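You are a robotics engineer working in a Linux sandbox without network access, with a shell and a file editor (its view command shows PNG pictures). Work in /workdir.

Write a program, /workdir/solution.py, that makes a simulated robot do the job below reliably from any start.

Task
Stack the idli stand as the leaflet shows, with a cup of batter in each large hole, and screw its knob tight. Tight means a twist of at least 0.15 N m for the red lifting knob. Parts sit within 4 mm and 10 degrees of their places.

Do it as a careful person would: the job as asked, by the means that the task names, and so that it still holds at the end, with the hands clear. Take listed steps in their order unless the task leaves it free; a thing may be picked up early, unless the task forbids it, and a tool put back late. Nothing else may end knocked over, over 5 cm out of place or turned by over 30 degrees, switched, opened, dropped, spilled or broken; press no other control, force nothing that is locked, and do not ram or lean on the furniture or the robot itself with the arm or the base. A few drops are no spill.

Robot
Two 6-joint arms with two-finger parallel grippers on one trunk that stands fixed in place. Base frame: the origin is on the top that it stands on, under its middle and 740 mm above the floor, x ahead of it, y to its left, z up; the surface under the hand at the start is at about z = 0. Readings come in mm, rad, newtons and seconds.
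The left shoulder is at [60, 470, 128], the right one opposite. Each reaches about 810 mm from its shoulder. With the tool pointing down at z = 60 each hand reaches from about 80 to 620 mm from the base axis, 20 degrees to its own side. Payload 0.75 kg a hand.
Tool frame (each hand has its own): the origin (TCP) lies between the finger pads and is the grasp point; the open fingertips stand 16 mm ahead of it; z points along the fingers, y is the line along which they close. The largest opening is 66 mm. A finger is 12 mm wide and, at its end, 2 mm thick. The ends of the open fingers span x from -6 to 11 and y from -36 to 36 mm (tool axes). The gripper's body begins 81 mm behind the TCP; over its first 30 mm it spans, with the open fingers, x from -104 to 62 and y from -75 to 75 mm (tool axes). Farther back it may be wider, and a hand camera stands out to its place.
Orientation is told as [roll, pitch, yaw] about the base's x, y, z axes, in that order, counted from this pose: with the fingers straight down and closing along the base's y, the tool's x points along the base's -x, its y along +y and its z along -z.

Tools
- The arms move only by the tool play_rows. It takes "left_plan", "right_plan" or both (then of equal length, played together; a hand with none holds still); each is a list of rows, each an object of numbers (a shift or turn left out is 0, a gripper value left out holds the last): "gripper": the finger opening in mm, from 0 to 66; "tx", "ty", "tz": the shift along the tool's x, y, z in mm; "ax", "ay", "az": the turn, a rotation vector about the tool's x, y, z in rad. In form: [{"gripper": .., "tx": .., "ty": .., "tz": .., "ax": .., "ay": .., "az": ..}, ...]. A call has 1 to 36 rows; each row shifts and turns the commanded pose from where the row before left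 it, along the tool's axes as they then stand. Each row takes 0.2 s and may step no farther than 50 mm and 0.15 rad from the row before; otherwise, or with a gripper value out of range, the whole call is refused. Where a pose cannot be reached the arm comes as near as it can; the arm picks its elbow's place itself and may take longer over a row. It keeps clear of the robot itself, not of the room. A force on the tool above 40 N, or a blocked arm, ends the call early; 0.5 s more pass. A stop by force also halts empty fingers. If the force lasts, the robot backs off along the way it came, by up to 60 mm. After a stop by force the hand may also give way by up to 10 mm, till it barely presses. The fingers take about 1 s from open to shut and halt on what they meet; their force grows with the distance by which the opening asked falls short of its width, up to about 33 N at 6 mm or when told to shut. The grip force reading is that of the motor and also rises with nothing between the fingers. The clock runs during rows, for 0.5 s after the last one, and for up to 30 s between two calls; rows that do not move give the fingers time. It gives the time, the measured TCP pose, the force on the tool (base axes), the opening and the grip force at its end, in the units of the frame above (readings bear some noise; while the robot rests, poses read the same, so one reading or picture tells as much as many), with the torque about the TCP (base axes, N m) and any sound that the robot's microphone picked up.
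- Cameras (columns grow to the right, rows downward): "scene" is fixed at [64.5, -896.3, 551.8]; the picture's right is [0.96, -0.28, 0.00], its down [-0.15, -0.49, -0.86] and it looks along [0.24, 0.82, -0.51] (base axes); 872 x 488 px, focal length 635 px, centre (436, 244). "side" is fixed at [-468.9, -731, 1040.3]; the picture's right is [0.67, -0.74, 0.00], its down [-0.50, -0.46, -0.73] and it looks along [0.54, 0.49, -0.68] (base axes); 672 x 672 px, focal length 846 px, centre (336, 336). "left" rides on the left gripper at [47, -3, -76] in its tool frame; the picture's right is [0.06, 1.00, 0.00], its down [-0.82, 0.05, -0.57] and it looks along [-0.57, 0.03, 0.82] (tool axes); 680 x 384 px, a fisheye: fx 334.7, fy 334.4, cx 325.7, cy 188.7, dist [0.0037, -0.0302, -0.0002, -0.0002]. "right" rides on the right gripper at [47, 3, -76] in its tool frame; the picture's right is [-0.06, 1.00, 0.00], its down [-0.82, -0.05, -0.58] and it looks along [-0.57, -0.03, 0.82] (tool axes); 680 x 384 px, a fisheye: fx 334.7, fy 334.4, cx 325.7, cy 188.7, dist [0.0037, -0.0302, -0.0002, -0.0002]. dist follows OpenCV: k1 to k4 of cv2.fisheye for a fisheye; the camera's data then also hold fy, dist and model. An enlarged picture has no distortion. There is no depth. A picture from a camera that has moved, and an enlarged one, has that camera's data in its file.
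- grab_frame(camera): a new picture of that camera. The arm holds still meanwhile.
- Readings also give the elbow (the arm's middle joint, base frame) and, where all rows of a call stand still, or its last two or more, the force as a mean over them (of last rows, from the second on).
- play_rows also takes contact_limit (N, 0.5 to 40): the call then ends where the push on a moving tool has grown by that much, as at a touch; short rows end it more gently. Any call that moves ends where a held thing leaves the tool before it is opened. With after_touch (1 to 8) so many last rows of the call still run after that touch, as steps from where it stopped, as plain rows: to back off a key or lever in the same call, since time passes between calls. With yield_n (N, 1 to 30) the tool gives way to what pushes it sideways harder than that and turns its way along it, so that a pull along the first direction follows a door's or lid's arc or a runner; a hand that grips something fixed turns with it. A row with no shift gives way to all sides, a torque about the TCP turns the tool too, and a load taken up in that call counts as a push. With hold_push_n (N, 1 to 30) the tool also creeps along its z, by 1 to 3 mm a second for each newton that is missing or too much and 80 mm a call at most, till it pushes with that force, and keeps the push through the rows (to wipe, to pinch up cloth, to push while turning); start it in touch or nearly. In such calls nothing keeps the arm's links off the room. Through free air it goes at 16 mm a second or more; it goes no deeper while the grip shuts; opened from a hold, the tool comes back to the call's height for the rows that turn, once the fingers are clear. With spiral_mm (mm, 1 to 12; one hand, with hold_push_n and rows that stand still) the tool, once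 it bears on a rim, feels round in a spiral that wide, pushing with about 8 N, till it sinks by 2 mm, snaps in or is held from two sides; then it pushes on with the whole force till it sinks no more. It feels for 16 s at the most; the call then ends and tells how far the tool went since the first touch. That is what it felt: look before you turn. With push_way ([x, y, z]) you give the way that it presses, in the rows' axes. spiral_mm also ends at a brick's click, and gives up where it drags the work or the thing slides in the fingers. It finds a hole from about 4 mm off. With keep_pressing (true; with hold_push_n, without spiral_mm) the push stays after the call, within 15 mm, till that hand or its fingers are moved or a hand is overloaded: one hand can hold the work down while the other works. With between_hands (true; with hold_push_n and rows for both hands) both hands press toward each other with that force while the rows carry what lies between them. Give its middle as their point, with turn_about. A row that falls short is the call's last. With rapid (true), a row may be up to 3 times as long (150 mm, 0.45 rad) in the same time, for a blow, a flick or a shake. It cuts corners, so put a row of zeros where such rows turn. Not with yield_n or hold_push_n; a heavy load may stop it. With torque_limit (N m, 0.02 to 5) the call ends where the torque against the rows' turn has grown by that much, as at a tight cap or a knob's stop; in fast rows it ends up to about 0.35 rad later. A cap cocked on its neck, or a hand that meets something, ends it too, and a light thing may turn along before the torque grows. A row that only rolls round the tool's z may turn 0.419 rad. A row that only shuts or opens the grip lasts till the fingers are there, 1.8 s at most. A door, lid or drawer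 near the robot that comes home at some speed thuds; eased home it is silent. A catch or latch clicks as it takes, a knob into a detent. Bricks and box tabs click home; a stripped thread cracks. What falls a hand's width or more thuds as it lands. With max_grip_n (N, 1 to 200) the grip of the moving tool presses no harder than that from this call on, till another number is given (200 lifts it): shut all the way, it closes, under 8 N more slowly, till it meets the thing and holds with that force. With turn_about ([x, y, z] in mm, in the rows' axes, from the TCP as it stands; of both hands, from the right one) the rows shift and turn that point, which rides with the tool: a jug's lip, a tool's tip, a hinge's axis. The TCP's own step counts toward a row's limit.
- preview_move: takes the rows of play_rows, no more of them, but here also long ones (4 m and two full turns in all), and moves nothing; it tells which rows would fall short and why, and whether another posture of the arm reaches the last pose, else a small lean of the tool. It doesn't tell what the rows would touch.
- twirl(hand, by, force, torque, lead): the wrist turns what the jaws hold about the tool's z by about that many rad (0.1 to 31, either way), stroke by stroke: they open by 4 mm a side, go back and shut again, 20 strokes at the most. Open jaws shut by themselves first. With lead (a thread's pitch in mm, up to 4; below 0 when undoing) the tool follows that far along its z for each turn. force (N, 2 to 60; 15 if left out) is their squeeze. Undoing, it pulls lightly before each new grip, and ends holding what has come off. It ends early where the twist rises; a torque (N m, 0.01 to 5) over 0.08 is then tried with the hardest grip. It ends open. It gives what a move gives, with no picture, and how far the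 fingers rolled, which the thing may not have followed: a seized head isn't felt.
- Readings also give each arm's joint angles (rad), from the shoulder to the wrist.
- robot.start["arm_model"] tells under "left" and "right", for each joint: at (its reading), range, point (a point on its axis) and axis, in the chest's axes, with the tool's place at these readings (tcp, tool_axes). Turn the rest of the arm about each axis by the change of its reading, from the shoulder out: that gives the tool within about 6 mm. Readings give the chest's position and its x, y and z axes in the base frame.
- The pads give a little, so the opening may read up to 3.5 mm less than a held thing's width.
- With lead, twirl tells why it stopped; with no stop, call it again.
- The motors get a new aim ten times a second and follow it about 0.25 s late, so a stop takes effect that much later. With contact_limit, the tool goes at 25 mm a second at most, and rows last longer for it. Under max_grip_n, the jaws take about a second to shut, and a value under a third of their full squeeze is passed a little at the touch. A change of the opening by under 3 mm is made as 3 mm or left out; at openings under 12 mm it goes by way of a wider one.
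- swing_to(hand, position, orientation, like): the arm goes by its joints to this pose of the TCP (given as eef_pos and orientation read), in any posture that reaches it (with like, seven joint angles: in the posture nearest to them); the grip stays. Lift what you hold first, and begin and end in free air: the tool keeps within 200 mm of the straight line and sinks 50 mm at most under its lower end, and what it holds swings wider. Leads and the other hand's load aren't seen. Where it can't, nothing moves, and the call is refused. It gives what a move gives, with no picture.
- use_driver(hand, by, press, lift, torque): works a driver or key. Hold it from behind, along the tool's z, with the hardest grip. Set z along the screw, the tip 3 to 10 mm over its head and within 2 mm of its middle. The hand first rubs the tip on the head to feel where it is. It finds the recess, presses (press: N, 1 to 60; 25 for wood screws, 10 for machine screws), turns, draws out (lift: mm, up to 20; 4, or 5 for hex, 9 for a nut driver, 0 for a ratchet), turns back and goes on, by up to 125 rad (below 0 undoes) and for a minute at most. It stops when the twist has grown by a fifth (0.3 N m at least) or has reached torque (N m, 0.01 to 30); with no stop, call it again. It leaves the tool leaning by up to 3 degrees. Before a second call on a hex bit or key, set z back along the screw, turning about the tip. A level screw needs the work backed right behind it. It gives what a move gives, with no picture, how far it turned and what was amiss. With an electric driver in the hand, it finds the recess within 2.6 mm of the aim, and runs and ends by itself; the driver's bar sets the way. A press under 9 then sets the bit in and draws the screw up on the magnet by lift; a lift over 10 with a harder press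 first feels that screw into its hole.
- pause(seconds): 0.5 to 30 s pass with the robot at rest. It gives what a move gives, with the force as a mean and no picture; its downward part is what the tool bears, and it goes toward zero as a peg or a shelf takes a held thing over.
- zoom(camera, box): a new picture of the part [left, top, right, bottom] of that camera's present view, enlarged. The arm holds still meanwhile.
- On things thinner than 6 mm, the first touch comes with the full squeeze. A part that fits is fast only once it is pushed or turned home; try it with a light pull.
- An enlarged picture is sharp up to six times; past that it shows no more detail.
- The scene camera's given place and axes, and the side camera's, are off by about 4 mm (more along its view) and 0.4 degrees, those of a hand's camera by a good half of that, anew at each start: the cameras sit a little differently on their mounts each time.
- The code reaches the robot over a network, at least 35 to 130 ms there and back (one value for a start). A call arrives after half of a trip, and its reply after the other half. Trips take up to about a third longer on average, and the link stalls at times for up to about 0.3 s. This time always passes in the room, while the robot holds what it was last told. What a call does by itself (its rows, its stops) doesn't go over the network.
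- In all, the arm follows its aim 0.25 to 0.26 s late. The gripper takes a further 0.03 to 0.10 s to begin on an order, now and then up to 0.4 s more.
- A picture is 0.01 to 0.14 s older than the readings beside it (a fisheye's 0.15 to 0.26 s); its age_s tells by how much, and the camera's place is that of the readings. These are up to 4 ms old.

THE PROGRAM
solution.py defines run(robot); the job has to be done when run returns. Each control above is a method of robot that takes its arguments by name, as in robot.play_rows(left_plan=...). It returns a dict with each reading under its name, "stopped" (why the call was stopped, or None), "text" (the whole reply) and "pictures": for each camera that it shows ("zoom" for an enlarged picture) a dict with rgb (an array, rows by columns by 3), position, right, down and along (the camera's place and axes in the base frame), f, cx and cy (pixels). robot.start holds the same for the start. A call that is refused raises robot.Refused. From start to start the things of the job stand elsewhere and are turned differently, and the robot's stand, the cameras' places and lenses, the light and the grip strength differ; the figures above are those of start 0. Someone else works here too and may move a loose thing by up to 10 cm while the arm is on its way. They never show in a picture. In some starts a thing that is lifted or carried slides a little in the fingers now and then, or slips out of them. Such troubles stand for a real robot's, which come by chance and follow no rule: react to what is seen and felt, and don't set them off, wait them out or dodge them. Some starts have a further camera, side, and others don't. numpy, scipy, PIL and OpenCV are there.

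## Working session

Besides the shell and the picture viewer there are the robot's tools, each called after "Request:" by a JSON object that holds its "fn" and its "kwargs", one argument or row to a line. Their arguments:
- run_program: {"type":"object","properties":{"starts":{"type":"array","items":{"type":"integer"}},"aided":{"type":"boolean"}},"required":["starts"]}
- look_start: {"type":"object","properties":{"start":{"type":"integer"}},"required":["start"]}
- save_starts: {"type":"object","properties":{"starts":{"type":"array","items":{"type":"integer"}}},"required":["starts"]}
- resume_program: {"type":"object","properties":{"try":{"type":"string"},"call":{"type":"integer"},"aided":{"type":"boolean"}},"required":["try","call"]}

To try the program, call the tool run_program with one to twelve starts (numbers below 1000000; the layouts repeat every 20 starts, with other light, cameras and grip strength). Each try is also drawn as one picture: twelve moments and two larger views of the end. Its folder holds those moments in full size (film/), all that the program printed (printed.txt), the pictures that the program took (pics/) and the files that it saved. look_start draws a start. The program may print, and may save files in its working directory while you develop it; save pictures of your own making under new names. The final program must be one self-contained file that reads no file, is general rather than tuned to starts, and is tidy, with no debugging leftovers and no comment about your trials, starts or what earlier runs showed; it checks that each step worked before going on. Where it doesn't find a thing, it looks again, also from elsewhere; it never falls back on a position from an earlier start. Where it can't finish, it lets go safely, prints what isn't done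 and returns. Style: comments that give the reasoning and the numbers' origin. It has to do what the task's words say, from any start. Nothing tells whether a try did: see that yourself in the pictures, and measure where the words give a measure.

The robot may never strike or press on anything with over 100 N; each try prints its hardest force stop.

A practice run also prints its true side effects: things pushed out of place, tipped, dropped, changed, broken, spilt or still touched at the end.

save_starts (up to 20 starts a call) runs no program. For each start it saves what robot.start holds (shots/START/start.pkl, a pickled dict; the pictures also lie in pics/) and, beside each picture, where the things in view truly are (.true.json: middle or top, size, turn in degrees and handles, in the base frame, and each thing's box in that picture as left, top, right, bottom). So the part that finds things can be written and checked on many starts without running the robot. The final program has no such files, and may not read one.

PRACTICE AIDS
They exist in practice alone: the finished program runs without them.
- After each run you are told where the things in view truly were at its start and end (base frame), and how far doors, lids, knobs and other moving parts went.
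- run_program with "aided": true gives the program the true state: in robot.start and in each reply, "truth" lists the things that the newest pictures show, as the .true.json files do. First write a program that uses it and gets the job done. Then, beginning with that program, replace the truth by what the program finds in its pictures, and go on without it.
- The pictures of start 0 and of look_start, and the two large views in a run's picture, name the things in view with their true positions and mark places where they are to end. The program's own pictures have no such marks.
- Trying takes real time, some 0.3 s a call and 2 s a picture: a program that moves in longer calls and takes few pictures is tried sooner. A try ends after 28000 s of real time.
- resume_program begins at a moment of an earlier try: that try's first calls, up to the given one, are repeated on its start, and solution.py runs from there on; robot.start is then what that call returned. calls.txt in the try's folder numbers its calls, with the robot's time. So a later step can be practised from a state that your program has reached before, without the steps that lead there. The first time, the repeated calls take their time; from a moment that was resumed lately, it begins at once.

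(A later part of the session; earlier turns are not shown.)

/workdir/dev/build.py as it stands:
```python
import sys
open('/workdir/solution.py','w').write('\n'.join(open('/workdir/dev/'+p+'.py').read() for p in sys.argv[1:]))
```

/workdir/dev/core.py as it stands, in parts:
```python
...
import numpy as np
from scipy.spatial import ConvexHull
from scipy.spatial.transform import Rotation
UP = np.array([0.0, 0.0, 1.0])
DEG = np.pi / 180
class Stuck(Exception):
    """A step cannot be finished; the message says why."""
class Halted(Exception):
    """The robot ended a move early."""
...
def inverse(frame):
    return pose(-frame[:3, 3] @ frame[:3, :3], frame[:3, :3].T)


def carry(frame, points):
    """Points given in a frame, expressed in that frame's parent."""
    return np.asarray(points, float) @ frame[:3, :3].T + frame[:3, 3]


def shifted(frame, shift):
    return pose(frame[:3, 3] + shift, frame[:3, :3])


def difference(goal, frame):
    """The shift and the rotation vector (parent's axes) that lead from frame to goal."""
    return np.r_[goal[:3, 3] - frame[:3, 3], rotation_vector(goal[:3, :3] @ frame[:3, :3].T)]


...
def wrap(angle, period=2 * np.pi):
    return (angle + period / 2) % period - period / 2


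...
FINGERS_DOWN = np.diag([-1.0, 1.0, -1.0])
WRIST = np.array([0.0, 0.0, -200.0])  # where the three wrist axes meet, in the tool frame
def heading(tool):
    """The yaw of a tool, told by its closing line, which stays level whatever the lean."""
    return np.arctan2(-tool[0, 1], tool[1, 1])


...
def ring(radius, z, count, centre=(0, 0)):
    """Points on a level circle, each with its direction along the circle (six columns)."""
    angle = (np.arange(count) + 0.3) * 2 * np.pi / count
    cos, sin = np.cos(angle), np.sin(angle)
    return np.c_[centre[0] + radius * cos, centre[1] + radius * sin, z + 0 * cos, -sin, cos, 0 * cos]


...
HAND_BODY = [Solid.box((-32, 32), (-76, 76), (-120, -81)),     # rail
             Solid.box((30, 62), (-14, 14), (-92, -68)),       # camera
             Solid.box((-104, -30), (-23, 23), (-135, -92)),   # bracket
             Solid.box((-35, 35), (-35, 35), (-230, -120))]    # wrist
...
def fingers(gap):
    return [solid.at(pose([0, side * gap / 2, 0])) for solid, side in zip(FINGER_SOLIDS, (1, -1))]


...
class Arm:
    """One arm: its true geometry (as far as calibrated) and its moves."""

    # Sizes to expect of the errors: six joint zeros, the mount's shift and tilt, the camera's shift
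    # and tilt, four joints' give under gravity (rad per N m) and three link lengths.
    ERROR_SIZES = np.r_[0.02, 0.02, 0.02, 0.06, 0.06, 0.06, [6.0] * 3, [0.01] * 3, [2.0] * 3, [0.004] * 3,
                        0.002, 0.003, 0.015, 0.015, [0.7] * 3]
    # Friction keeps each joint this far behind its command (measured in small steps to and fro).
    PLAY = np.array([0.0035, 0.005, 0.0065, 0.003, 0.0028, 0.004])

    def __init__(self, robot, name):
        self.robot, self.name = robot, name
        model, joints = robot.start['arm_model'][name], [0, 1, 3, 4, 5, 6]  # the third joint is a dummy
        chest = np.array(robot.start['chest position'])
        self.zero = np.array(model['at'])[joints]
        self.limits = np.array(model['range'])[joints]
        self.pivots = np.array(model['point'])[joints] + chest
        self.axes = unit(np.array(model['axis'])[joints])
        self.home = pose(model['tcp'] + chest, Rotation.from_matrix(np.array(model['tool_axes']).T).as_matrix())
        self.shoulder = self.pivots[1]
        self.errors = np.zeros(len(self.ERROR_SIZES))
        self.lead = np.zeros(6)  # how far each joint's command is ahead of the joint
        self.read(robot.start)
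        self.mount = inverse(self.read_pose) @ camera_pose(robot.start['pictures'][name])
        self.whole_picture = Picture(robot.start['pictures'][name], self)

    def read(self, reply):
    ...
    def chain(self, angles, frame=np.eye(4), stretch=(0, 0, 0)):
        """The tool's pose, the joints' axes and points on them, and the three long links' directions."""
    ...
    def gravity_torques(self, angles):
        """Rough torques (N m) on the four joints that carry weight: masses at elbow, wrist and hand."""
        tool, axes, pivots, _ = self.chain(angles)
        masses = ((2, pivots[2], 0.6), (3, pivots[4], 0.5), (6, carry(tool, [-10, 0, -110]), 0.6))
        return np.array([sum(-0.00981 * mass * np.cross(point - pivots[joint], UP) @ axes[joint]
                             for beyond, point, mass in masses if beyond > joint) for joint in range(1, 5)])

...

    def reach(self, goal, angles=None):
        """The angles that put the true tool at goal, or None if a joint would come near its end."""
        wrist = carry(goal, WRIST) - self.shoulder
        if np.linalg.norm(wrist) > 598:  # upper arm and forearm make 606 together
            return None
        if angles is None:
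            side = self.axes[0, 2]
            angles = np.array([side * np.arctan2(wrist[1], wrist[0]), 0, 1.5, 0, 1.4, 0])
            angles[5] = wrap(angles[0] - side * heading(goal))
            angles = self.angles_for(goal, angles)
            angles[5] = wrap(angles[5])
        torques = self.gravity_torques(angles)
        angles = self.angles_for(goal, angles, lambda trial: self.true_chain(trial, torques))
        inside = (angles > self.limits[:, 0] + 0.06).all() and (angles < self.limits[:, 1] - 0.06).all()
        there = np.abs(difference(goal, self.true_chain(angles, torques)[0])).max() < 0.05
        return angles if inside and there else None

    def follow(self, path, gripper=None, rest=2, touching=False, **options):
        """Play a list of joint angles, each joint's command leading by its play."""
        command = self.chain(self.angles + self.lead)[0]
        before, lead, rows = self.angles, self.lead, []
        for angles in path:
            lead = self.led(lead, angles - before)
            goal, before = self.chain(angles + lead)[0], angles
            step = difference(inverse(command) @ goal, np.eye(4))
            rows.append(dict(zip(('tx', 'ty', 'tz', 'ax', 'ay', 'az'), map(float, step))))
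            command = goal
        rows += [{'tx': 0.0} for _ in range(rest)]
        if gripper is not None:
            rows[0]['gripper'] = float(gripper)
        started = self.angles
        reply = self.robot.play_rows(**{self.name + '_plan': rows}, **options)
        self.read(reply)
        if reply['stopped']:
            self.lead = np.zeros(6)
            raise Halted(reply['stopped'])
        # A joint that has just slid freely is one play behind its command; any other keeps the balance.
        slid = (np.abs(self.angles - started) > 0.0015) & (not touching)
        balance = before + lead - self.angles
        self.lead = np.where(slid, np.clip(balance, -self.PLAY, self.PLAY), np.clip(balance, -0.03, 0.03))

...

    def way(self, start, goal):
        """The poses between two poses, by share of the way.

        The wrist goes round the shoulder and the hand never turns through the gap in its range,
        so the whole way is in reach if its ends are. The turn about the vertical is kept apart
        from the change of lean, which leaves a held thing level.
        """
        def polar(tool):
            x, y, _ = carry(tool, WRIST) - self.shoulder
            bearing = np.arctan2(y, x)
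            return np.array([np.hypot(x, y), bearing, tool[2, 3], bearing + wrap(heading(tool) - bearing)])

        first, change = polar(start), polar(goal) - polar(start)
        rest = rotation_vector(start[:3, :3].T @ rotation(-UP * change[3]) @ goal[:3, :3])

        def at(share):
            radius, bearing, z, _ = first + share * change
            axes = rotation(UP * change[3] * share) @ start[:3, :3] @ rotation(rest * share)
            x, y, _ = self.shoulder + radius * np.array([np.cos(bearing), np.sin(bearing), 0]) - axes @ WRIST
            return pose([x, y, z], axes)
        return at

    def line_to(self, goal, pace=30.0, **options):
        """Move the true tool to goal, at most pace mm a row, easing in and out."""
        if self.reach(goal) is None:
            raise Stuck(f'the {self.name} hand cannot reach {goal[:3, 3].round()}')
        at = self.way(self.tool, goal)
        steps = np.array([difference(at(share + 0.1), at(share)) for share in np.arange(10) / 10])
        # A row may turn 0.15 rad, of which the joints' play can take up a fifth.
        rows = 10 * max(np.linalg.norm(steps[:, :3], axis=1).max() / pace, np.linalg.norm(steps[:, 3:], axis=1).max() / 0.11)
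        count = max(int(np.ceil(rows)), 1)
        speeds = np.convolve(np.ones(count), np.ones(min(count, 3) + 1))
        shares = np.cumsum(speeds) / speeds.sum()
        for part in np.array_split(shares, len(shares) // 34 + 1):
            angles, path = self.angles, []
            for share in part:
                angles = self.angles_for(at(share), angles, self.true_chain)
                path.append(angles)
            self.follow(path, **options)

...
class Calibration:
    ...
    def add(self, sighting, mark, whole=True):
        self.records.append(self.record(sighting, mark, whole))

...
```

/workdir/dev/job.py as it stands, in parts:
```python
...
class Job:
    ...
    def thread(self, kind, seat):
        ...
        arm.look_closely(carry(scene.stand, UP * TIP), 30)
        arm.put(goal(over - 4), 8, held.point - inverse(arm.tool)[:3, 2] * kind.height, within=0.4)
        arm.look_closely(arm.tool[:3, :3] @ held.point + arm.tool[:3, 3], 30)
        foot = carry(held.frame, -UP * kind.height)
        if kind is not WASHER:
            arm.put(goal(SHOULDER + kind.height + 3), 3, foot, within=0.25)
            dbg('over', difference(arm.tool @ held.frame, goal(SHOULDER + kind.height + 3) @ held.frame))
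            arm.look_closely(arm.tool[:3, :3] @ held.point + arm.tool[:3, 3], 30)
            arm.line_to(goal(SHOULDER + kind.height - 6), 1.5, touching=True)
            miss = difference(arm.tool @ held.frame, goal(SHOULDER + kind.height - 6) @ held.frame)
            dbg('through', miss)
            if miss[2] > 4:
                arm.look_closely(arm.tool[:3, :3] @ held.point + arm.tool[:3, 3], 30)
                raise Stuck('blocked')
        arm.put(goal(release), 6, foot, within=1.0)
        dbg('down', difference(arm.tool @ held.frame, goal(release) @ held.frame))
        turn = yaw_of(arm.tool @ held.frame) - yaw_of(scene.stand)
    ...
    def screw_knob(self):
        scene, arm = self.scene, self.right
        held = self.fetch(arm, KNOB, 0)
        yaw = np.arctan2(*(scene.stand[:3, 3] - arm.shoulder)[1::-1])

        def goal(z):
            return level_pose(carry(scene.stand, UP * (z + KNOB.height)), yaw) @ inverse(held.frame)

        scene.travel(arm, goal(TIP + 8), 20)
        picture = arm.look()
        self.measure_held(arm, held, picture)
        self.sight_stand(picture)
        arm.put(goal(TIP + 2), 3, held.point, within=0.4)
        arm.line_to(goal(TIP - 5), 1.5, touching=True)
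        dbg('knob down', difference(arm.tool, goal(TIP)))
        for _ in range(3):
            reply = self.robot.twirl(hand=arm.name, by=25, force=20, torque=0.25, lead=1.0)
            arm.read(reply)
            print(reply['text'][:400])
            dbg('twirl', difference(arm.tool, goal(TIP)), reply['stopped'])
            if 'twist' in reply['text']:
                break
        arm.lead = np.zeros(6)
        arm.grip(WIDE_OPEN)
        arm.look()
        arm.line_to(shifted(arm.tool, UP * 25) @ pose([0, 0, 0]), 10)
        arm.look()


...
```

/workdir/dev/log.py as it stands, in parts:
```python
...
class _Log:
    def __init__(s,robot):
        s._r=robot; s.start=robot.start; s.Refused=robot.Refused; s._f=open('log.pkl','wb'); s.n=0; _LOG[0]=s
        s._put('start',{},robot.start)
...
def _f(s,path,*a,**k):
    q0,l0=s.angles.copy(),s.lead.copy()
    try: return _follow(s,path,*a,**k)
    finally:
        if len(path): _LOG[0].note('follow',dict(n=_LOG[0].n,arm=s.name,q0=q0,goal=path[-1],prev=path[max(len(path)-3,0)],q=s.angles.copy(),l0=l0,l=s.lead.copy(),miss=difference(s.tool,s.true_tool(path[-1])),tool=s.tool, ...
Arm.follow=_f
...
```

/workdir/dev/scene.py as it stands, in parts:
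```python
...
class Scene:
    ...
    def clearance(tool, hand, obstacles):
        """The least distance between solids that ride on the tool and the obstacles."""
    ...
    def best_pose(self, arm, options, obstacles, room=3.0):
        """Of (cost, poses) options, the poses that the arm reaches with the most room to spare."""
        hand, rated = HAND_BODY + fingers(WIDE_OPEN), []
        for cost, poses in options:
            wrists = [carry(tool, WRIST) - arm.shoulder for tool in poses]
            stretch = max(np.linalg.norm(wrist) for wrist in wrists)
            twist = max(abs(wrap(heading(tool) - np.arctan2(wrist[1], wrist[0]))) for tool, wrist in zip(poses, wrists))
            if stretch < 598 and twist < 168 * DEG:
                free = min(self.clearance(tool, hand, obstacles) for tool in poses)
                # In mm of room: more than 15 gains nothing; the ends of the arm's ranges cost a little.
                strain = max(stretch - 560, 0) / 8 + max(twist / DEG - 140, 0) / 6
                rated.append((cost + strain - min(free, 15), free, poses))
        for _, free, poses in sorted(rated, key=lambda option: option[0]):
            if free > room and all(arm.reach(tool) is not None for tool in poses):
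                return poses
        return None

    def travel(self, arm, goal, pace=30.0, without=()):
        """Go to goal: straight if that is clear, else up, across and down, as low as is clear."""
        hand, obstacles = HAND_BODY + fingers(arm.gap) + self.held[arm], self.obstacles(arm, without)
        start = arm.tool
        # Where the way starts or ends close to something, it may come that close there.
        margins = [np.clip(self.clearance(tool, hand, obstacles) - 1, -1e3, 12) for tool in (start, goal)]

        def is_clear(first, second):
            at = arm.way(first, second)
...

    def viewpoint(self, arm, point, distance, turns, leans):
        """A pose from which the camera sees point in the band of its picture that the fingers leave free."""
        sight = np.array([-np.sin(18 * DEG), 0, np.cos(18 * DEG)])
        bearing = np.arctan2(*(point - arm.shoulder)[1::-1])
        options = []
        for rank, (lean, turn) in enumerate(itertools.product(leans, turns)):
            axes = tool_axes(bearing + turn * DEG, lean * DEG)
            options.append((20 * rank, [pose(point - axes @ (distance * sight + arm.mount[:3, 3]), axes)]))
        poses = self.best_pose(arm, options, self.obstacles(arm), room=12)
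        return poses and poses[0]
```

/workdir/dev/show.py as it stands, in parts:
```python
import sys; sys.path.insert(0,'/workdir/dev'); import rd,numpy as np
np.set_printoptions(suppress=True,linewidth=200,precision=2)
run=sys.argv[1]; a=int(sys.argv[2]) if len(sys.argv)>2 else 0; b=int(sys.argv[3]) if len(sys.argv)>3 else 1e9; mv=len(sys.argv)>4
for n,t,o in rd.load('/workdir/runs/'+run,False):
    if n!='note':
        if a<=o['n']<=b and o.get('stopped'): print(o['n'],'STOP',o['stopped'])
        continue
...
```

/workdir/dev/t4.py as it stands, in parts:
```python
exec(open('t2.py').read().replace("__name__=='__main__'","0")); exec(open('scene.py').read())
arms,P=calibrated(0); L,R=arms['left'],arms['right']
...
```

```bash
cd /workdir/dev; python3 - <<'E'
c=open('core.py').read()
a=c.index("    # Friction keeps each joint this far"); b=c.index("    def __init__(self, robot, name):")
c=c[:a]+'''    # A joint hangs below its command under its load, and friction, which grows with the load, keeps it
    # behind. In rad, and rad per N m; fitted to the commands and readings of slow moves.
    SAG = np.array([0, 0.0026, 0.0018, 0.015, 0.015, 0])
    PLAY = np.array([0.004, 0.0005, 0.0015, 0.0025, 0.0025, 0.004])
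    PLAY_PER_LOAD = np.array([0, 0.0019, 0.002, 0, 0, 0])

'''+c[b:]
c=c.replace("""        self.lead = np.zeros(6)  # how far each joint's command is ahead of the joint
""","""        self.aim = None  # the joint angles of the commanded pose, while that is known
        self.push = np.zeros(6)  # how hard each joint leans on its friction, from -1 to 1
""")
a=c.index("    def follow(self"); b=c.index("    def way(self")
c=c[:a]+'''    def lag(self, angles, push):
        \"\"\"How far the command is ahead of joints at these angles.\"\"\"
        load = np.r_[0, self.gravity_torques(angles), 0]
        return push * (self.PLAY + self.PLAY_PER_LOAD * np.abs(load)) - self.SAG * load

    def anchor(self):
        \"\"\"Rows count from the commanded pose, which no reading tells: set it, without moving the arm.\"\"\"
        self.aim, self.push = self.angles + self.lag(self.angles, 0), np.zeros(6)
        command = self.chain(self.aim)[0]
        orientation = Rotation.from_matrix(command[:3, :3] @ FINGERS_DOWN).as_euler('xyz')
        self.read(self.robot.swing_to(hand=self.name, position=command[:3, 3].tolist(), orientation=orientation.tolist(),
                                      like=np.insert(self.angles, 2, 0).tolist()))

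    def follow(self, path, gripper=None, rest=2, **options):
        \"\"\"Play a list of joint angles, the command leading each joint by what it will lag.\"\"\"
        if self.aim is None:
            self.anchor()
        started = before = self.angles
        command, push, rows = self.chain(self.aim)[0], self.push, []
        unforeseen = self.aim - started - self.lag(started, push)
        for angles in path:
            step = angles - before
            pushed = np.clip(push + step / 0.0004, -1, 1)
            # What a joint lagged beyond the model holds while it goes on; a contact's push ends when it turns back.
            unforeseen = np.where((step * unforeseen < 0) & (pushed != push), np.clip(unforeseen, -0.003, 0.003), unforeseen)
            push, before = pushed, angles
            self.aim = angles + self.lag(angles, push) + unforeseen
            goal = self.chain(self.aim)[0]
            rows.append(dict(zip(('tx', 'ty', 'tz', 'ax', 'ay', 'az'), difference(inverse(command) @ goal, np.eye(4)).tolist())))
            command = goal
        rows += [{'tx': 0.0} for _ in range(rest)]
        if gripper is not None:
            rows[0]['gripper'] = float(gripper)
        self.push = push
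        reply = self.robot.play_rows(**{self.name + '_plan': rows}, **options)
        self.read(reply)
        if reply['stopped']:
            self.aim = None
            raise Halted(reply['stopped'])

'''+c[b:]
c=c.replace("""        speeds = np.convolve(np.ones(count), np.ones(min(count, 3) + 1))
""","""        # A long soft end keeps the joints from swinging past.
        ramp = np.ones(min(count, 3) + 1)
        speeds = np.convolve(np.convolve(np.ones(count), ramp), ramp[1:])
""")
open('core.py','w').write(c)

s=open('scene.py').read()
a=s.index("    def travel(self"); b=s.index("    def viewpoint(self")
s=s[:a]+'''    def route(self, arm, goal, without=()):
        """The shortest clear way to goal, by poses above and round its two ends."""
        hand, obstacles = HAND_BODY + fingers(arm.gap) + self.held[arm], self.obstacles(arm, without)
        ends = [arm.tool, goal]
        # The way keeps 12 mm from everything, except that it may narrow toward an end that is closer.
        margins = [min(self.clearance(tool, hand, obstacles) - 1.5, 12) for tool in ends]

        def is_clear(tool):
            aside = [np.linalg.norm(difference(end, tool) * [1, 1, 0, 100, 100, 100]) for end in ends]
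            wanted = min(12, *(margin + 0.1 * distance for margin, distance in zip(margins, aside)))
            return (np.linalg.norm(carry(tool, WRIST) - arm.shoulder) < 598.5
                    and self.clearance(tool, hand, obstacles) >= wanted)

        def is_open(first, second):
            at, span = arm.way(first, second), difference(second, first)
            shares = np.linspace(0, 1, 3 + int(np.linalg.norm(span[:3]) / 10 + np.linalg.norm(span[3:]) / 0.07))
            return all(is_clear(at(share)) for offset in (2, 0, 3, 1) for share in shares[1:-1][offset::4])

        if is_open(*ends):
            return [goal]
        shifts = [UP * z for z in (15, 30, 50, 80, 120, 170)]
        shifts += [point for radius, z in ((35, 0), (80, 0), (80, 40), (150, 0), (150, 90)) for point in ring(radius, z, 10)[:, :3]]
        nodes = ends + [tool for tool in (shifted(end, shift) for end in ends for shift in shifts)
                        if is_clear(tool) and arm.is_easy(tool)]
        points = np.array([tool[:3, 3] for tool in nodes])
        lengths = 40 + np.linalg.norm((points[:, None] - points) * [1, 1, 1.5], axis=2)
        checked = set()
        while True:  # legs are checked only once they lie on the shortest way that is left
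            total, previous = dijkstra(lengths, indices=0, return_predecessors=True)
            if np.isinf(total[1]):
                raise Stuck(f'the {arm.name} hand finds no clear way to {goal[:3, 3].round()}')
            order = [1]
            while order[0] != 0:
                order.insert(0, previous[order[0]])
            for leg in zip(order, order[1:]):
                if leg not in checked and not is_open(nodes[leg[0]], nodes[leg[1]]):
                    lengths[leg] = lengths[leg[::-1]] = 0  # no leg
                    break
                checked.add(leg)
            else:
                return [nodes[index] for index in order[1:]]

    def travel(self, arm, goal, pace=30.0, without=()):
        for tool in self.route(arm, goal, without):
            arm.line_to(tool, pace)

'''+s[b:]
s=s.replace("""            wrists = [carry(tool, WRIST) - arm.shoulder for tool in poses]
            stretch = max(np.linalg.norm(wrist) for wrist in wrists)
            twist = max(abs(wrap(heading(tool) - np.arctan2(wrist[1], wrist[0]))) for tool, wrist in zip(poses, wrists))
            if stretch < 598 and twist < 168 * DEG:
""","""            if all(arm.is_easy(tool) for tool in poses):
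                stretch, twist = np.max([arm.strain(tool) for tool in poses], 0)
""")
open('scene.py','w').write(s)
c=open('core.py').read()
c=c.replace("""    def reach(self, goal, angles=None):""","""    def strain(self, tool):
        \"\"\"How far the wrist is from the shoulder, and how far the hand is turned from straight out.\"\"\"
        wrist = carry(tool, WRIST) - self.shoulder
        return np.linalg.norm(wrist), abs(wrap(heading(tool) - np.arctan2(wrist[1], wrist[0])))

    def is_easy(self, tool):
        \"\"\"A quick test of reach, with room for corrections: the arm is 606 mm long, the hand turns 175 degrees.\"\"\"
        stretch, twist = self.strain(tool)
        return 150 < stretch < 595 and twist < 165 * DEG

    def reach(self, goal, angles=None):""")
c=c.replace("""        if np.linalg.norm(wrist) > 598:  # upper arm and forearm make 606 together
            return None
""","""        if np.linalg.norm(wrist) > 603:
            return None
""")
c=c.replace("from scipy.spatial import ConvexHull","from scipy.sparse.csgraph import dijkstra\nfrom scipy.spatial import ConvexHull")
open('core.py','w').write(c)
j=open('job.py').read()
j=j.replace(", touching=True","").replace("arm.lead = np.zeros(6)","arm.aim = None")
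open('job.py','w').write(j)
l=open('log.py').read()
l=l.replace("q0,l0=s.angles.copy(),s.lead.copy()","q0=s.angles.copy()").replace("l0=l0,l=s.lead.copy()","aim=s.aim,push=s.push,tq=s.gravity_torques(s.angles)")
open('log.py','w').write(l)
E
cd ..; python3 dev/build.py core parts scene survey job log; python3 -c "import ast;ast.parse(open('solution.py').read())"
```

```text
(no output)
```

Request:
{"fn": "run_program", "kwargs": {
  "starts": [0]
}}

```text
start 0: the program crashed; ended at 1428 s after 801 calls; force stops 0; side effects: none; picture: runs/009_start0/film.png
truly, at the start (base frame, mm): idli stand base middle [398.0, 4.0, 82.0], turned -93.0 degrees; idli cup middle [244.0, 471.0, 19.0], turned -91.0 degrees; idli cup middle [243.0, 379.0, 19.0], turned -91.0 degrees; idli cup middle [241.0, 287.0, 19.0], turned -91.0 degrees; idli cup middle [240.0, 195.0, 19.0], turned -91.0 degrees; black spacer middle [248.0, -154.0, 18.0], turned -89.0 degrees; holed idli plate middle [422.0, -210.0, 13.0], turned -89.0 degrees; idli cup middle [349.0, 469.0, 19.0], turned -91.0 degrees; idli cup middle [348.0, 378.0, 19.0], turned -91.0 degrees; idli cup middle [346.0, 286.0, 19.0], turned -91.0 degrees; idli cup middle [345.0, 194.0, 19.0], turned -91.0 degrees; black spacer middle [249.0, -209.0, 18.0], turned -89.0 degrees; holed idli plate middle [290.0, -400.0, 13.0], turned -89.0 degrees; idli cup middle [454.0, 468.0, 19.0], turned -91.0 degrees; idli cup middle [453.0, 376.0, 19.0], turned -91.0 degrees; idli cup middle [451.0, 284.0, 19.0], turned -91.0 degrees
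truly, at the end (base frame, mm): idli stand base middle [224.0, 9.0, 82.0], turned -93.0 degrees; idli cup middle [253.0, 381.0, 19.0], turned -90.0 degrees; idli cup middle [260.0, 45.0, 65.0], turned 97.0 degrees; idli cup middle [262.0, 43.0, 22.0], turned 106.0 degrees; idli cup middle [258.0, -28.0, 22.0], turned -89.0 degrees; black spacer middle [224.0, 9.0, 52.0], turned 37.0 degrees; holed idli plate middle [224.0, 9.0, 74.0], turned -90.0 degrees; idli cup middle [263.0, 42.0, 109.0], turned 170.0 degrees; idli cup middle [188.0, 45.0, 66.0], turned -8.0 degrees; idli cup middle [259.0, -27.0, 66.0], turned -93.0 degrees; idli cup middle [187.0, -25.0, 22.0], turned 120.0 degrees; black spacer middle [224.0, 9.0, 96.0], turned 41.0 degrees; holed idli plate middle [225.0, 9.0, 118.0], turned -5.0 degrees; idli cup middle [191.0, 48.0, 109.0], turned -15.0 degrees; idli cup middle [257.0, -30.0, 110.0], turned 53.0 degrees; idli cup middle [187.0, -27.0, 66.0], turned 67.0 degrees
clock: 1417.9
left_eef_pos: [249.3, 424.5, 238.0]
left_orientation: [0.002, -0.01, 0.01]
left_contact_force: [0.4, -0.2, -0.1]
left_moment: [-0.05, 0.0, 0.0]
left_finger_gap: 66.0
left_grasp_force: 0.0
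left_joint angles: [0.239, -0.552, 0.0, 2.046, -0.003, 1.637, 0.25]
left_elbow: [-43.0, 495.0, 415.2]
right_eef_pos: [230.0, 0.9, 209.9]
right_orientation: [0.007, -0.075, -1.825]
right_contact_forc
clock: 1422.1
left_eef_pos: [249.3, 424.5, 238.0]
left_orientation: [0.002, -0.01, 0.01]
left_contact_force: [-0.1, 0.6, -0.2]
left_mean force: [-0.13, -0.09, -0.08]
left_moment: [0.04, 0.01, 0.01]
left_finger_gap: 66.0
left_grasp_force: 0.0
left_joint angles: [0.239, -0.552, 0.0, 2.046, -0.003, 1.637, 0.25]
left_elbow: [-43.0, 495.0, 415.2]
right_eef_pos: [230.0, 0.1, 207.6]
right_orientation: [0
clock: 1424.2
left_eef_pos: [249.3, 424.5, 238.0]
left_orientation: [0.002, -0.01, 0.01]
left_contact_force: [0.2, -0.3, -0.5]
left_mean force: [-0.19, 0.12, -0.12]
left_moment: [-0.02, -0.02, 0.03]
left_finger_gap: 66.0
left_grasp_force: 0.1
left_joint angles: [0.239, -0.552, 0.0, 2.046, -0.003, 1.637, 0.25]
left_elbow: [-43.0, 495.0, 415.2]
right_eef_pos: [230.0, -0.1, 207.9]
right_orientation: 
Traceback (most recent call last):
  File "solution.py", line 1332, in run
    _run(_Log(robot))
    ~~~~^^^^^^^^^^^^^
  File "solution.py", line 1280, in run
    job.screw_knob()
    ~~~~~~~~~~~~~~^^
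  File "solution.py", line 1263, in screw_knob
    arm.line_to(shifted(arm.tool, UP * 25) @ pose([0, 0, 0]), 10)
    ~~~~~~~~~~~^^^^^^^^^^^^^^^^^^^^^^^^^^^^^^^^^^^^^^^^^^^^^^^^^^
  File "solution.py", line 537, in line_to
    raise Stuck(f'the {self.name} hand cannot reach {goal[:3, 3].round()}')
<run_path>.Stuck: the right hand cannot reach [228.   8. 236.]
```

```bash
cd /workdir; python3 dev/show.py 009_start0 | sed -e 's/[][(),]//g' -e 's/ \+/ /g' -e 's/\([0-9]\.[0-9][0-9]\)[0-9]*/\1/g' | grep -v -E "_(eef|orient|contact|mom|finger|grasp|joint|elbow|mean)" | cut -c1-110
```

```text
68 down 1.14 -0.11 1.64 0.00 -0.00 -0.00
116 CUP 36.06 -36.06 0. -18.0 -0.0 0.0
118 cup seen 0.77 0.77 -0.11 0.17 -0.00 0. 0. -0. 
122 gap 57.5 9.5 -0.62 0.75 -1.92 0.00 0.00 0.00
124 held 0.86 0.66 0.05 -0.35 -0.03 0.00 -0.00 -0. 
128 held 0.81 0.62 0.42 1.15 -0.43 -0.07 0.00 0.00
128 stand 0.66 0.17 0.02 0.47 0.22 0.00 0. -0.00
136 down 0.04 0.34 0.83 0.00 0.00 -0.00
140 seated 0.91 0.91 0.89 0.41 0.02 -0.02 0.10 -0. 
140 CUP -36.06 -36.06 0. -24.0 -150.0 0.0
143 cup seen 0.79 0.79 0.15 0.4 -0.00 0. 0. -0. 
155 gap 57.5 9.8 0.40 0.60 -0.79 0.00 0.00 -0.00
157 held 0.91 0.70 0.00 -0.40 0.08 0.00 -0.00 0. 
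162 held 0.91 0.70 0.00 -0.04 -0.24 0.00 0.00 0. 
162 stand 0.81 0.15 -0.4 -0.16 -0.08 0. 0. 0.00
177 down 0.67 -0.01 0.20 0.00 0.00 0.00
181 seated 0.85 0.85 -0.5 -2.91 2.42 0.03 -0.13 0. 
181 CUP 36.06 36.06 0. -29.0 48.0 0.0
186 cup seen 0.75 0.75 0.63 -0.51 -0.00 0. -0. -0. 
193 gap 57.5 9.2 -0.78 0.52 0.91 -0.00 0.00 -0.00
195 held 0.88 0.66 0.65 2.05 0.30 0.01 -0.00 -0. 
199 held 0.94 0.72 0.28 -0.18 -0.44 -0.00 -0. -0. 
199 stand 0.87 0.19 -0.64 -0.89 -0.03 0. 0. 0.01
212 down -1.33 1.32 -0.41 0.00 0.00 0.00
216 seated 0.83 0.83 -1.27 1.49 -0.75 0.17 0.08 -0. 
216 CUP -36.06 36.06 0. -29.0 132.0 0.0
218 cup seen 0.68 0.64 0.5 -0.26 0.00 -0. 0. 0. 
230 gap 56.1 10.6 -2.62 -0.17 -0.30 -0.00 0.00 0. 
232 held 0.88 0.66 -1.55 0.09 0.29 -0.00 0.00 0. 
237 held 0.83 0.62 -0.42 0.57 1.88 0.00 -0.00 0. 
237 stand 0.82 0.06 -1.66 2.10 0.16 -0. 0. 0. 
243 down 0.71 -0.31 0.84 -0.00 -0.00 -0. 
247 seated 0.79 0.79 -2.56 -2.28 -0.28 0.15 -0.02 -0. 
249 THREAD spacer 180.0 26.0
251 spacer seen 0.89 0.89 -0.04 -0.49 -0.00 0. -0. 0. 
258 gap 18.4 18.5 -0.16 -1.43 0.91 0.00 -0.00 0.00
260 held 0.88 0.64 1.22 -1.01 -0.11 0.00 0.00 -0. 
264 held 0.90 0.65 -0.01 0.03 -0.15 -0. -0.00 0. 
264 stand 0.77 0.18 -0.02 0.08 -0.06 0. 0. 0.01
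281 over 0.34 0.56 0.12 0.00 -0.00 0.00
283 through 1.35 2.01 1.78 0.00 -0.00 0.00
285 down 0.51 -0.54 -0.06 -0.00 0.00 -0.00
289 stand 0.68 0.26 -0.48 -2.98 -0.01 -0. -0. 0.00
290 THREAD plate 180.0 10.0
292 plate seen 0.89 0.54 -0.39 -0.53 -0.15 0.00 -0.00 0.00
299 gap 18.4 33.0 -0.31 -1.36 0.09 0.00 0.00 -0.01 
301 held 0.82 0.25 0.29 -0.39 -0.14 0.01 0.00 -0.00
304 held 0.85 0.26 -0.00 -0.00 0.24 0.00 -0.00 -0.00
326 over -0.91 -0.19 -1.32 -0.00 -0. 0.00
328 through 0.63 1.69 -0.77 0.00 -0.00 0.00
333 down 0.30 0.58 0.82 0.00 0. -0.00
337 stand 0.84 0.73 0.06 -1.04 -0.46 0. 0. -0.00
340 CUP 36.06 -36.06 0. -10.0 -6.0 0.0
342 cup seen 0.83 0.83 0.04 -0.09 -0.00 -0. 0. -0. 
348 gap 57.5 9.9 3.04 -0.39 0.08 -0.00 -0.01 -0.00
350 held 0.91 0.70 1.79 -1.40 1.28 -0.00 0.03 0. 
353 held 0.83 0.62 1.42 0.59 0.15 -0.03 0.04 -0. 
353 stand 0.69 0.12 0.48 0.40 -0.01 -0. 0. 0.00
362 down 0.26 -0.14 0.19 -0.00 -0.00 0.00
366 seated 0.91 0.91 1.07 -1.44 -5.56 0.04 0.06 0. 
366 CUP -36.06 -36.06 0. -29.0 -156.0 0.0
369 cup seen 0.72 0.72 0.78 -0.21 -0.00 -0. -0. -0. 
374 gap 56.4 10.5 0.48 -0.32 -0.07 -0.00 0.00 -0.00
376 held 0.88 0.66 1.67 -0.60 0.35 -0.00 -0.00 0. 
382 held 0.83 0.64 -0.14 0.15 -0.15 0.00 0.00 -0. 
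382 stand 0.64 0.11 -1.08 1.90 -0.13 -0. 0. -0.01
398 down 2.02 -1.61 2.35 -0.01 0.00 -0.00
402 seated 0.81 0.81 1.82 -2.84 -1.95 -0.05 0.17 0. 
402 CUP 36.06 36.06 0. -29.0 48.0 0.0
405 cup seen 0.81 0.81 0.23 -0.85 -0.00 -0. 0. -0. 
416 gap 56.8 9.8 -0.47 0.54 0.58 0.01 -0.00 0.00
418 held 0.83 0.64 1.45 2.3 0.71 0.01 -0.00 -0. 
422 held 0.89 0.68 1.01 -0.24 -0.20 -0.00 -0.00 -0. 
422 stand 0.67 0.15 -0.63 -1.07 0.26 0. 0. 0.02
438 down 0.26 0.60 -0.24 -0.00 0.00 0.00
442 seated 0.77 0.77 -0.77 1.11 -0.95 0.00 0. 0. 
442 CUP -36.06 36.06 0. -29.0 132.0 0.0
444 cup seen 0.77 0.77 -0.14 -0.66 -0.00 0. -0. -0. 
456 gap 56.8 10.0 4.69 0.93 1.67 -0.00 -0.00 0.01
458 held 0.70 0.54 3.32 -0.79 1.25 -0.00 -0.01 0. 
462 held 0.77 0.58 0.26 1.26 -0.38 0.00 0. -0. 
462 stand 0.81 0.07 1.07 -0.23 -0.03 -0. 0. -0.01
472 down 0.10 0.02 -0.52 0.00 -0.00 -0.00
476 seated 0.77 0.77 -1.08 -2.29 1.68 0.16 -0.02 0. 
478 THREAD spacer 180.0 1.0
480 spacer seen 0.89 0.89 -0.11 -0.35 -0.00 -0. -0. 0. 
485 gap 18.7 18.1 0.01 -0.29 -0.62 0.00 0.01 -0.00
487 held 0.91 0.66 0.88 -0.29 -0.29 0. 0.00 -0. 
490 held 0.85 0.62 -0.07 -0.00 -0.17 -0.00 -0.00 0. 
490 stand 0.91 0.24 0.22 -0.58 0.14 0. -0. 0.04
512 over 1.38 -0.48 -0.16 0. -0.00 0.00
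514 through 0.08 1.76 -2.43 -0.00 -0. 0.00
515 down 0.09 0.64 0.85 0.00 -0.00 -0.00
519 stand 0.83 0.29 -0.14 -0.00 -0.25 0. -0. 0.00
520 THREAD plate 180.0 1.0
522 plate seen 0.90 0.54 -0.35 -0.36 -0.31 0.01 -0.00 0.00
526 gap 18.4 33.1 -0.93 -0.10 0.72 -0. 0.00 -0.00
528 held 0.92 0.28 0.01 -0.00 -1.36 0.02 0.02 -0.00
531 held 0.80 0.25 -0.16 0.07 -0.12 -0.01 -0.00 0. 
538 over 0.21 0. -0.04 0.00 -0. -0.00
540 through 0.27 1.05 -0.48 0.00 -0.00 0.00
542 down 0.12 0.68 0.03 0.00 0.00 0. 
546 stand 0.76 0.53 -0.03 -0.98 0.08 -0. -0.00 -0.03
549 CUP 36.06 -36.06 0. -29.0 144.0 0.0
551 cup seen 0.78 0.75 0.59 -0.17 -0. 0. 0. 0. 
563 gap 57.5 9.6 3.15 0.81 -0.02 -0.00 -0.01 0.00
565 held 0.86 0.68 0.30 -0.35 1.17 -0.00 -0. 0. 
569 held 0.78 0.62 0.07 0.14 -0.22 0. -0.00 -0. 
569 stand 0.57 0.18 0.38 -0.15 0.09 -0. 0. 0.00
582 down 0.13 1.67 -0.51 0.00 0.00 0.00
586 seated 0.81 0.81 -0.76 -0.85 -3.25 -0.00 0. 0. 
586 CUP -36.06 -36.06 0. -29.0 180.0 0.0
589 cup seen 0.0 0.0 0. 0. -0. 0. 0. 0.
595 gap 0.0 26.1 -1.42 -2.72 -1.16 -0.01 0.01 -0.01
597 held 0.0 0.0 0. 0. -0. 0. -0. -0.
601 held 0.22 0.08 1.10 -1.24 0.36 -0.00 -0.00 0. 
601 stand 0.66 0.20 -0.06 0.82 0.24 0. 0. -0.04
615 down 0.46 -0.74 0.34 0. -0.00 0.00
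619 seated 0.25 0.25 0.38 -3.19 -1.00 -0.01 -0.00 0. 
619 CUP 36.06 36.06 0. -29.0 48.0 0.0
623 cup seen 0.81 0.81 0.95 0.86 0.00 0. 0. 0. 
631 gap 57.5 9.9 -0.42 -0.83 0.76 0.00 -0.00 -0.01 
633 held 0.91 0.70 1.24 -0.70 0.83 -0.00 -0.00 0. 
636 held 0.94 0.72 0.55 0.5 -2.70 0.00 -0.00 -0. 
636 stand 0.72 0.13 0.75 0.01 0.06 0. 0. -0.06
643 down 0.41 -0.43 -0.20 -0.00 -0.00 -0.01 
647 seated 0.79 0.79 -0.20 0.42 -1.08 0.01 -0.00 -0. 
647 CUP -36.06 36.06 0. -29.0 126.0 0.0
649 cup seen 0.64 0.64 0.40 0.26 0.00 0. 0. 0. 
661 gap 56.4 10.5 -3.15 -1.21 1.65 -0.00 0.00 -0.00
663 held 0.97 0.70 -0.25 0.34 1.35 0.00 -0.00 0. 
667 held 0.77 0.58 -0.62 1.42 -0.42 0.01 0.00 -0. 
667 stand 0.91 0.05 -0.61 -0.27 0.12 -0. 0. 0. 
676 down 0.40 -0.68 -0.67 -0.00 0.00 -0.00
680 seated 0.79 0.79 -1.99 -1.75 -4.00 -0.09 0.04 -0. 
682 THREAD spacer 180.0 1.0
684 spacer seen 0.88 0.88 0.05 -0.34 -0.00 -0. -0. -0. 
696 gap 19.0 19.1 -1.01 1.43 1.44 0.00 0.00 -0.00
698 held 0.94 0.70 -1.00 0.57 -0.19 0. 0.00 -0. 
702 held 0.86 0.65 -0.04 -0.03 -0.21 -0.00 -0.00 0. 
702 stand 0.46 0.10 0.25 -0.36 0.00 -0. 0. -0.02 
724 over -0.33 0.42 0.50 0. 0.00 -0.00
726 through 0.19 0.64 -0.11 0.00 -0.00 0.00
727 down 0.19 0.73 -0.79 -0.00 -0.00 0.00
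731 stand 0.55 0.14 -0.56 -0.01 0.03 0. -0. -0.01
732 THREAD washer 170.0 1.0
734 washer seen 0.96 0.96 -0.17 -0.60 -0.00 0. 0. -0. 
742 gap 23.5 17.4 -1.09 0.21 1.44 -0.00 -0. 0.00
744 held 0.97 0.64 0.70 0.61 -0.05 0. 0. -0. 
747 held 0.71 0.46 0.21 -0.43 0.03 0. -0. 0. 
747 stand 0.42 0.10 0.08 -0.54 0.03 -0. -0. -0.00
759 down -0.31 0.45 -0.96 -0.00 0.00 -0.00
763 stand 0.60 0.15 -0.57 -1.26 0.27 -0. 0. -0.01
766 knob seen 0.75 0.75 -0.95 -0.80 0.00 -0. 0. -0. 
778 gap 28.6 23.0 -2.18 0.65 0.27 0.00 0.00 -0.00
780 held 0.81 0.48 -0.63 0.36 0.15 -0. -0.00 -0. 
784 held 0.68 0.40 0.16 -0.02 0.09 -0.00 -0. 0. 
784 stand 0.58 0.11 0.35 -0.38 0.04 -0. 0. 0.00
794 knob down -0.02 1.13 -1.58 0.00 -0.00 0.00
795 STOP the force on the tool changed by as much as was asked; the commanded pose is now the measured one
795 clock: 1417.9
795 twirl 0.32 -3.29 28.66 -0.01 -0.02 -3.08 the force on the tool changed by as much as was asked; the comman
796 STOP the jaws are shut and hold nothing
796 clock: 1422.1
796 twirl 0.31 -4.07 26.38 -0.01 -0.01 -3.08 the jaws are shut and hold nothing
797 STOP the jaws are shut and hold nothing
797 clock: 1424.2
797 twirl 0.31 -4.27 26.67 -0.01 -0.01 -3.08 the jaws are shut and hold nothing
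```

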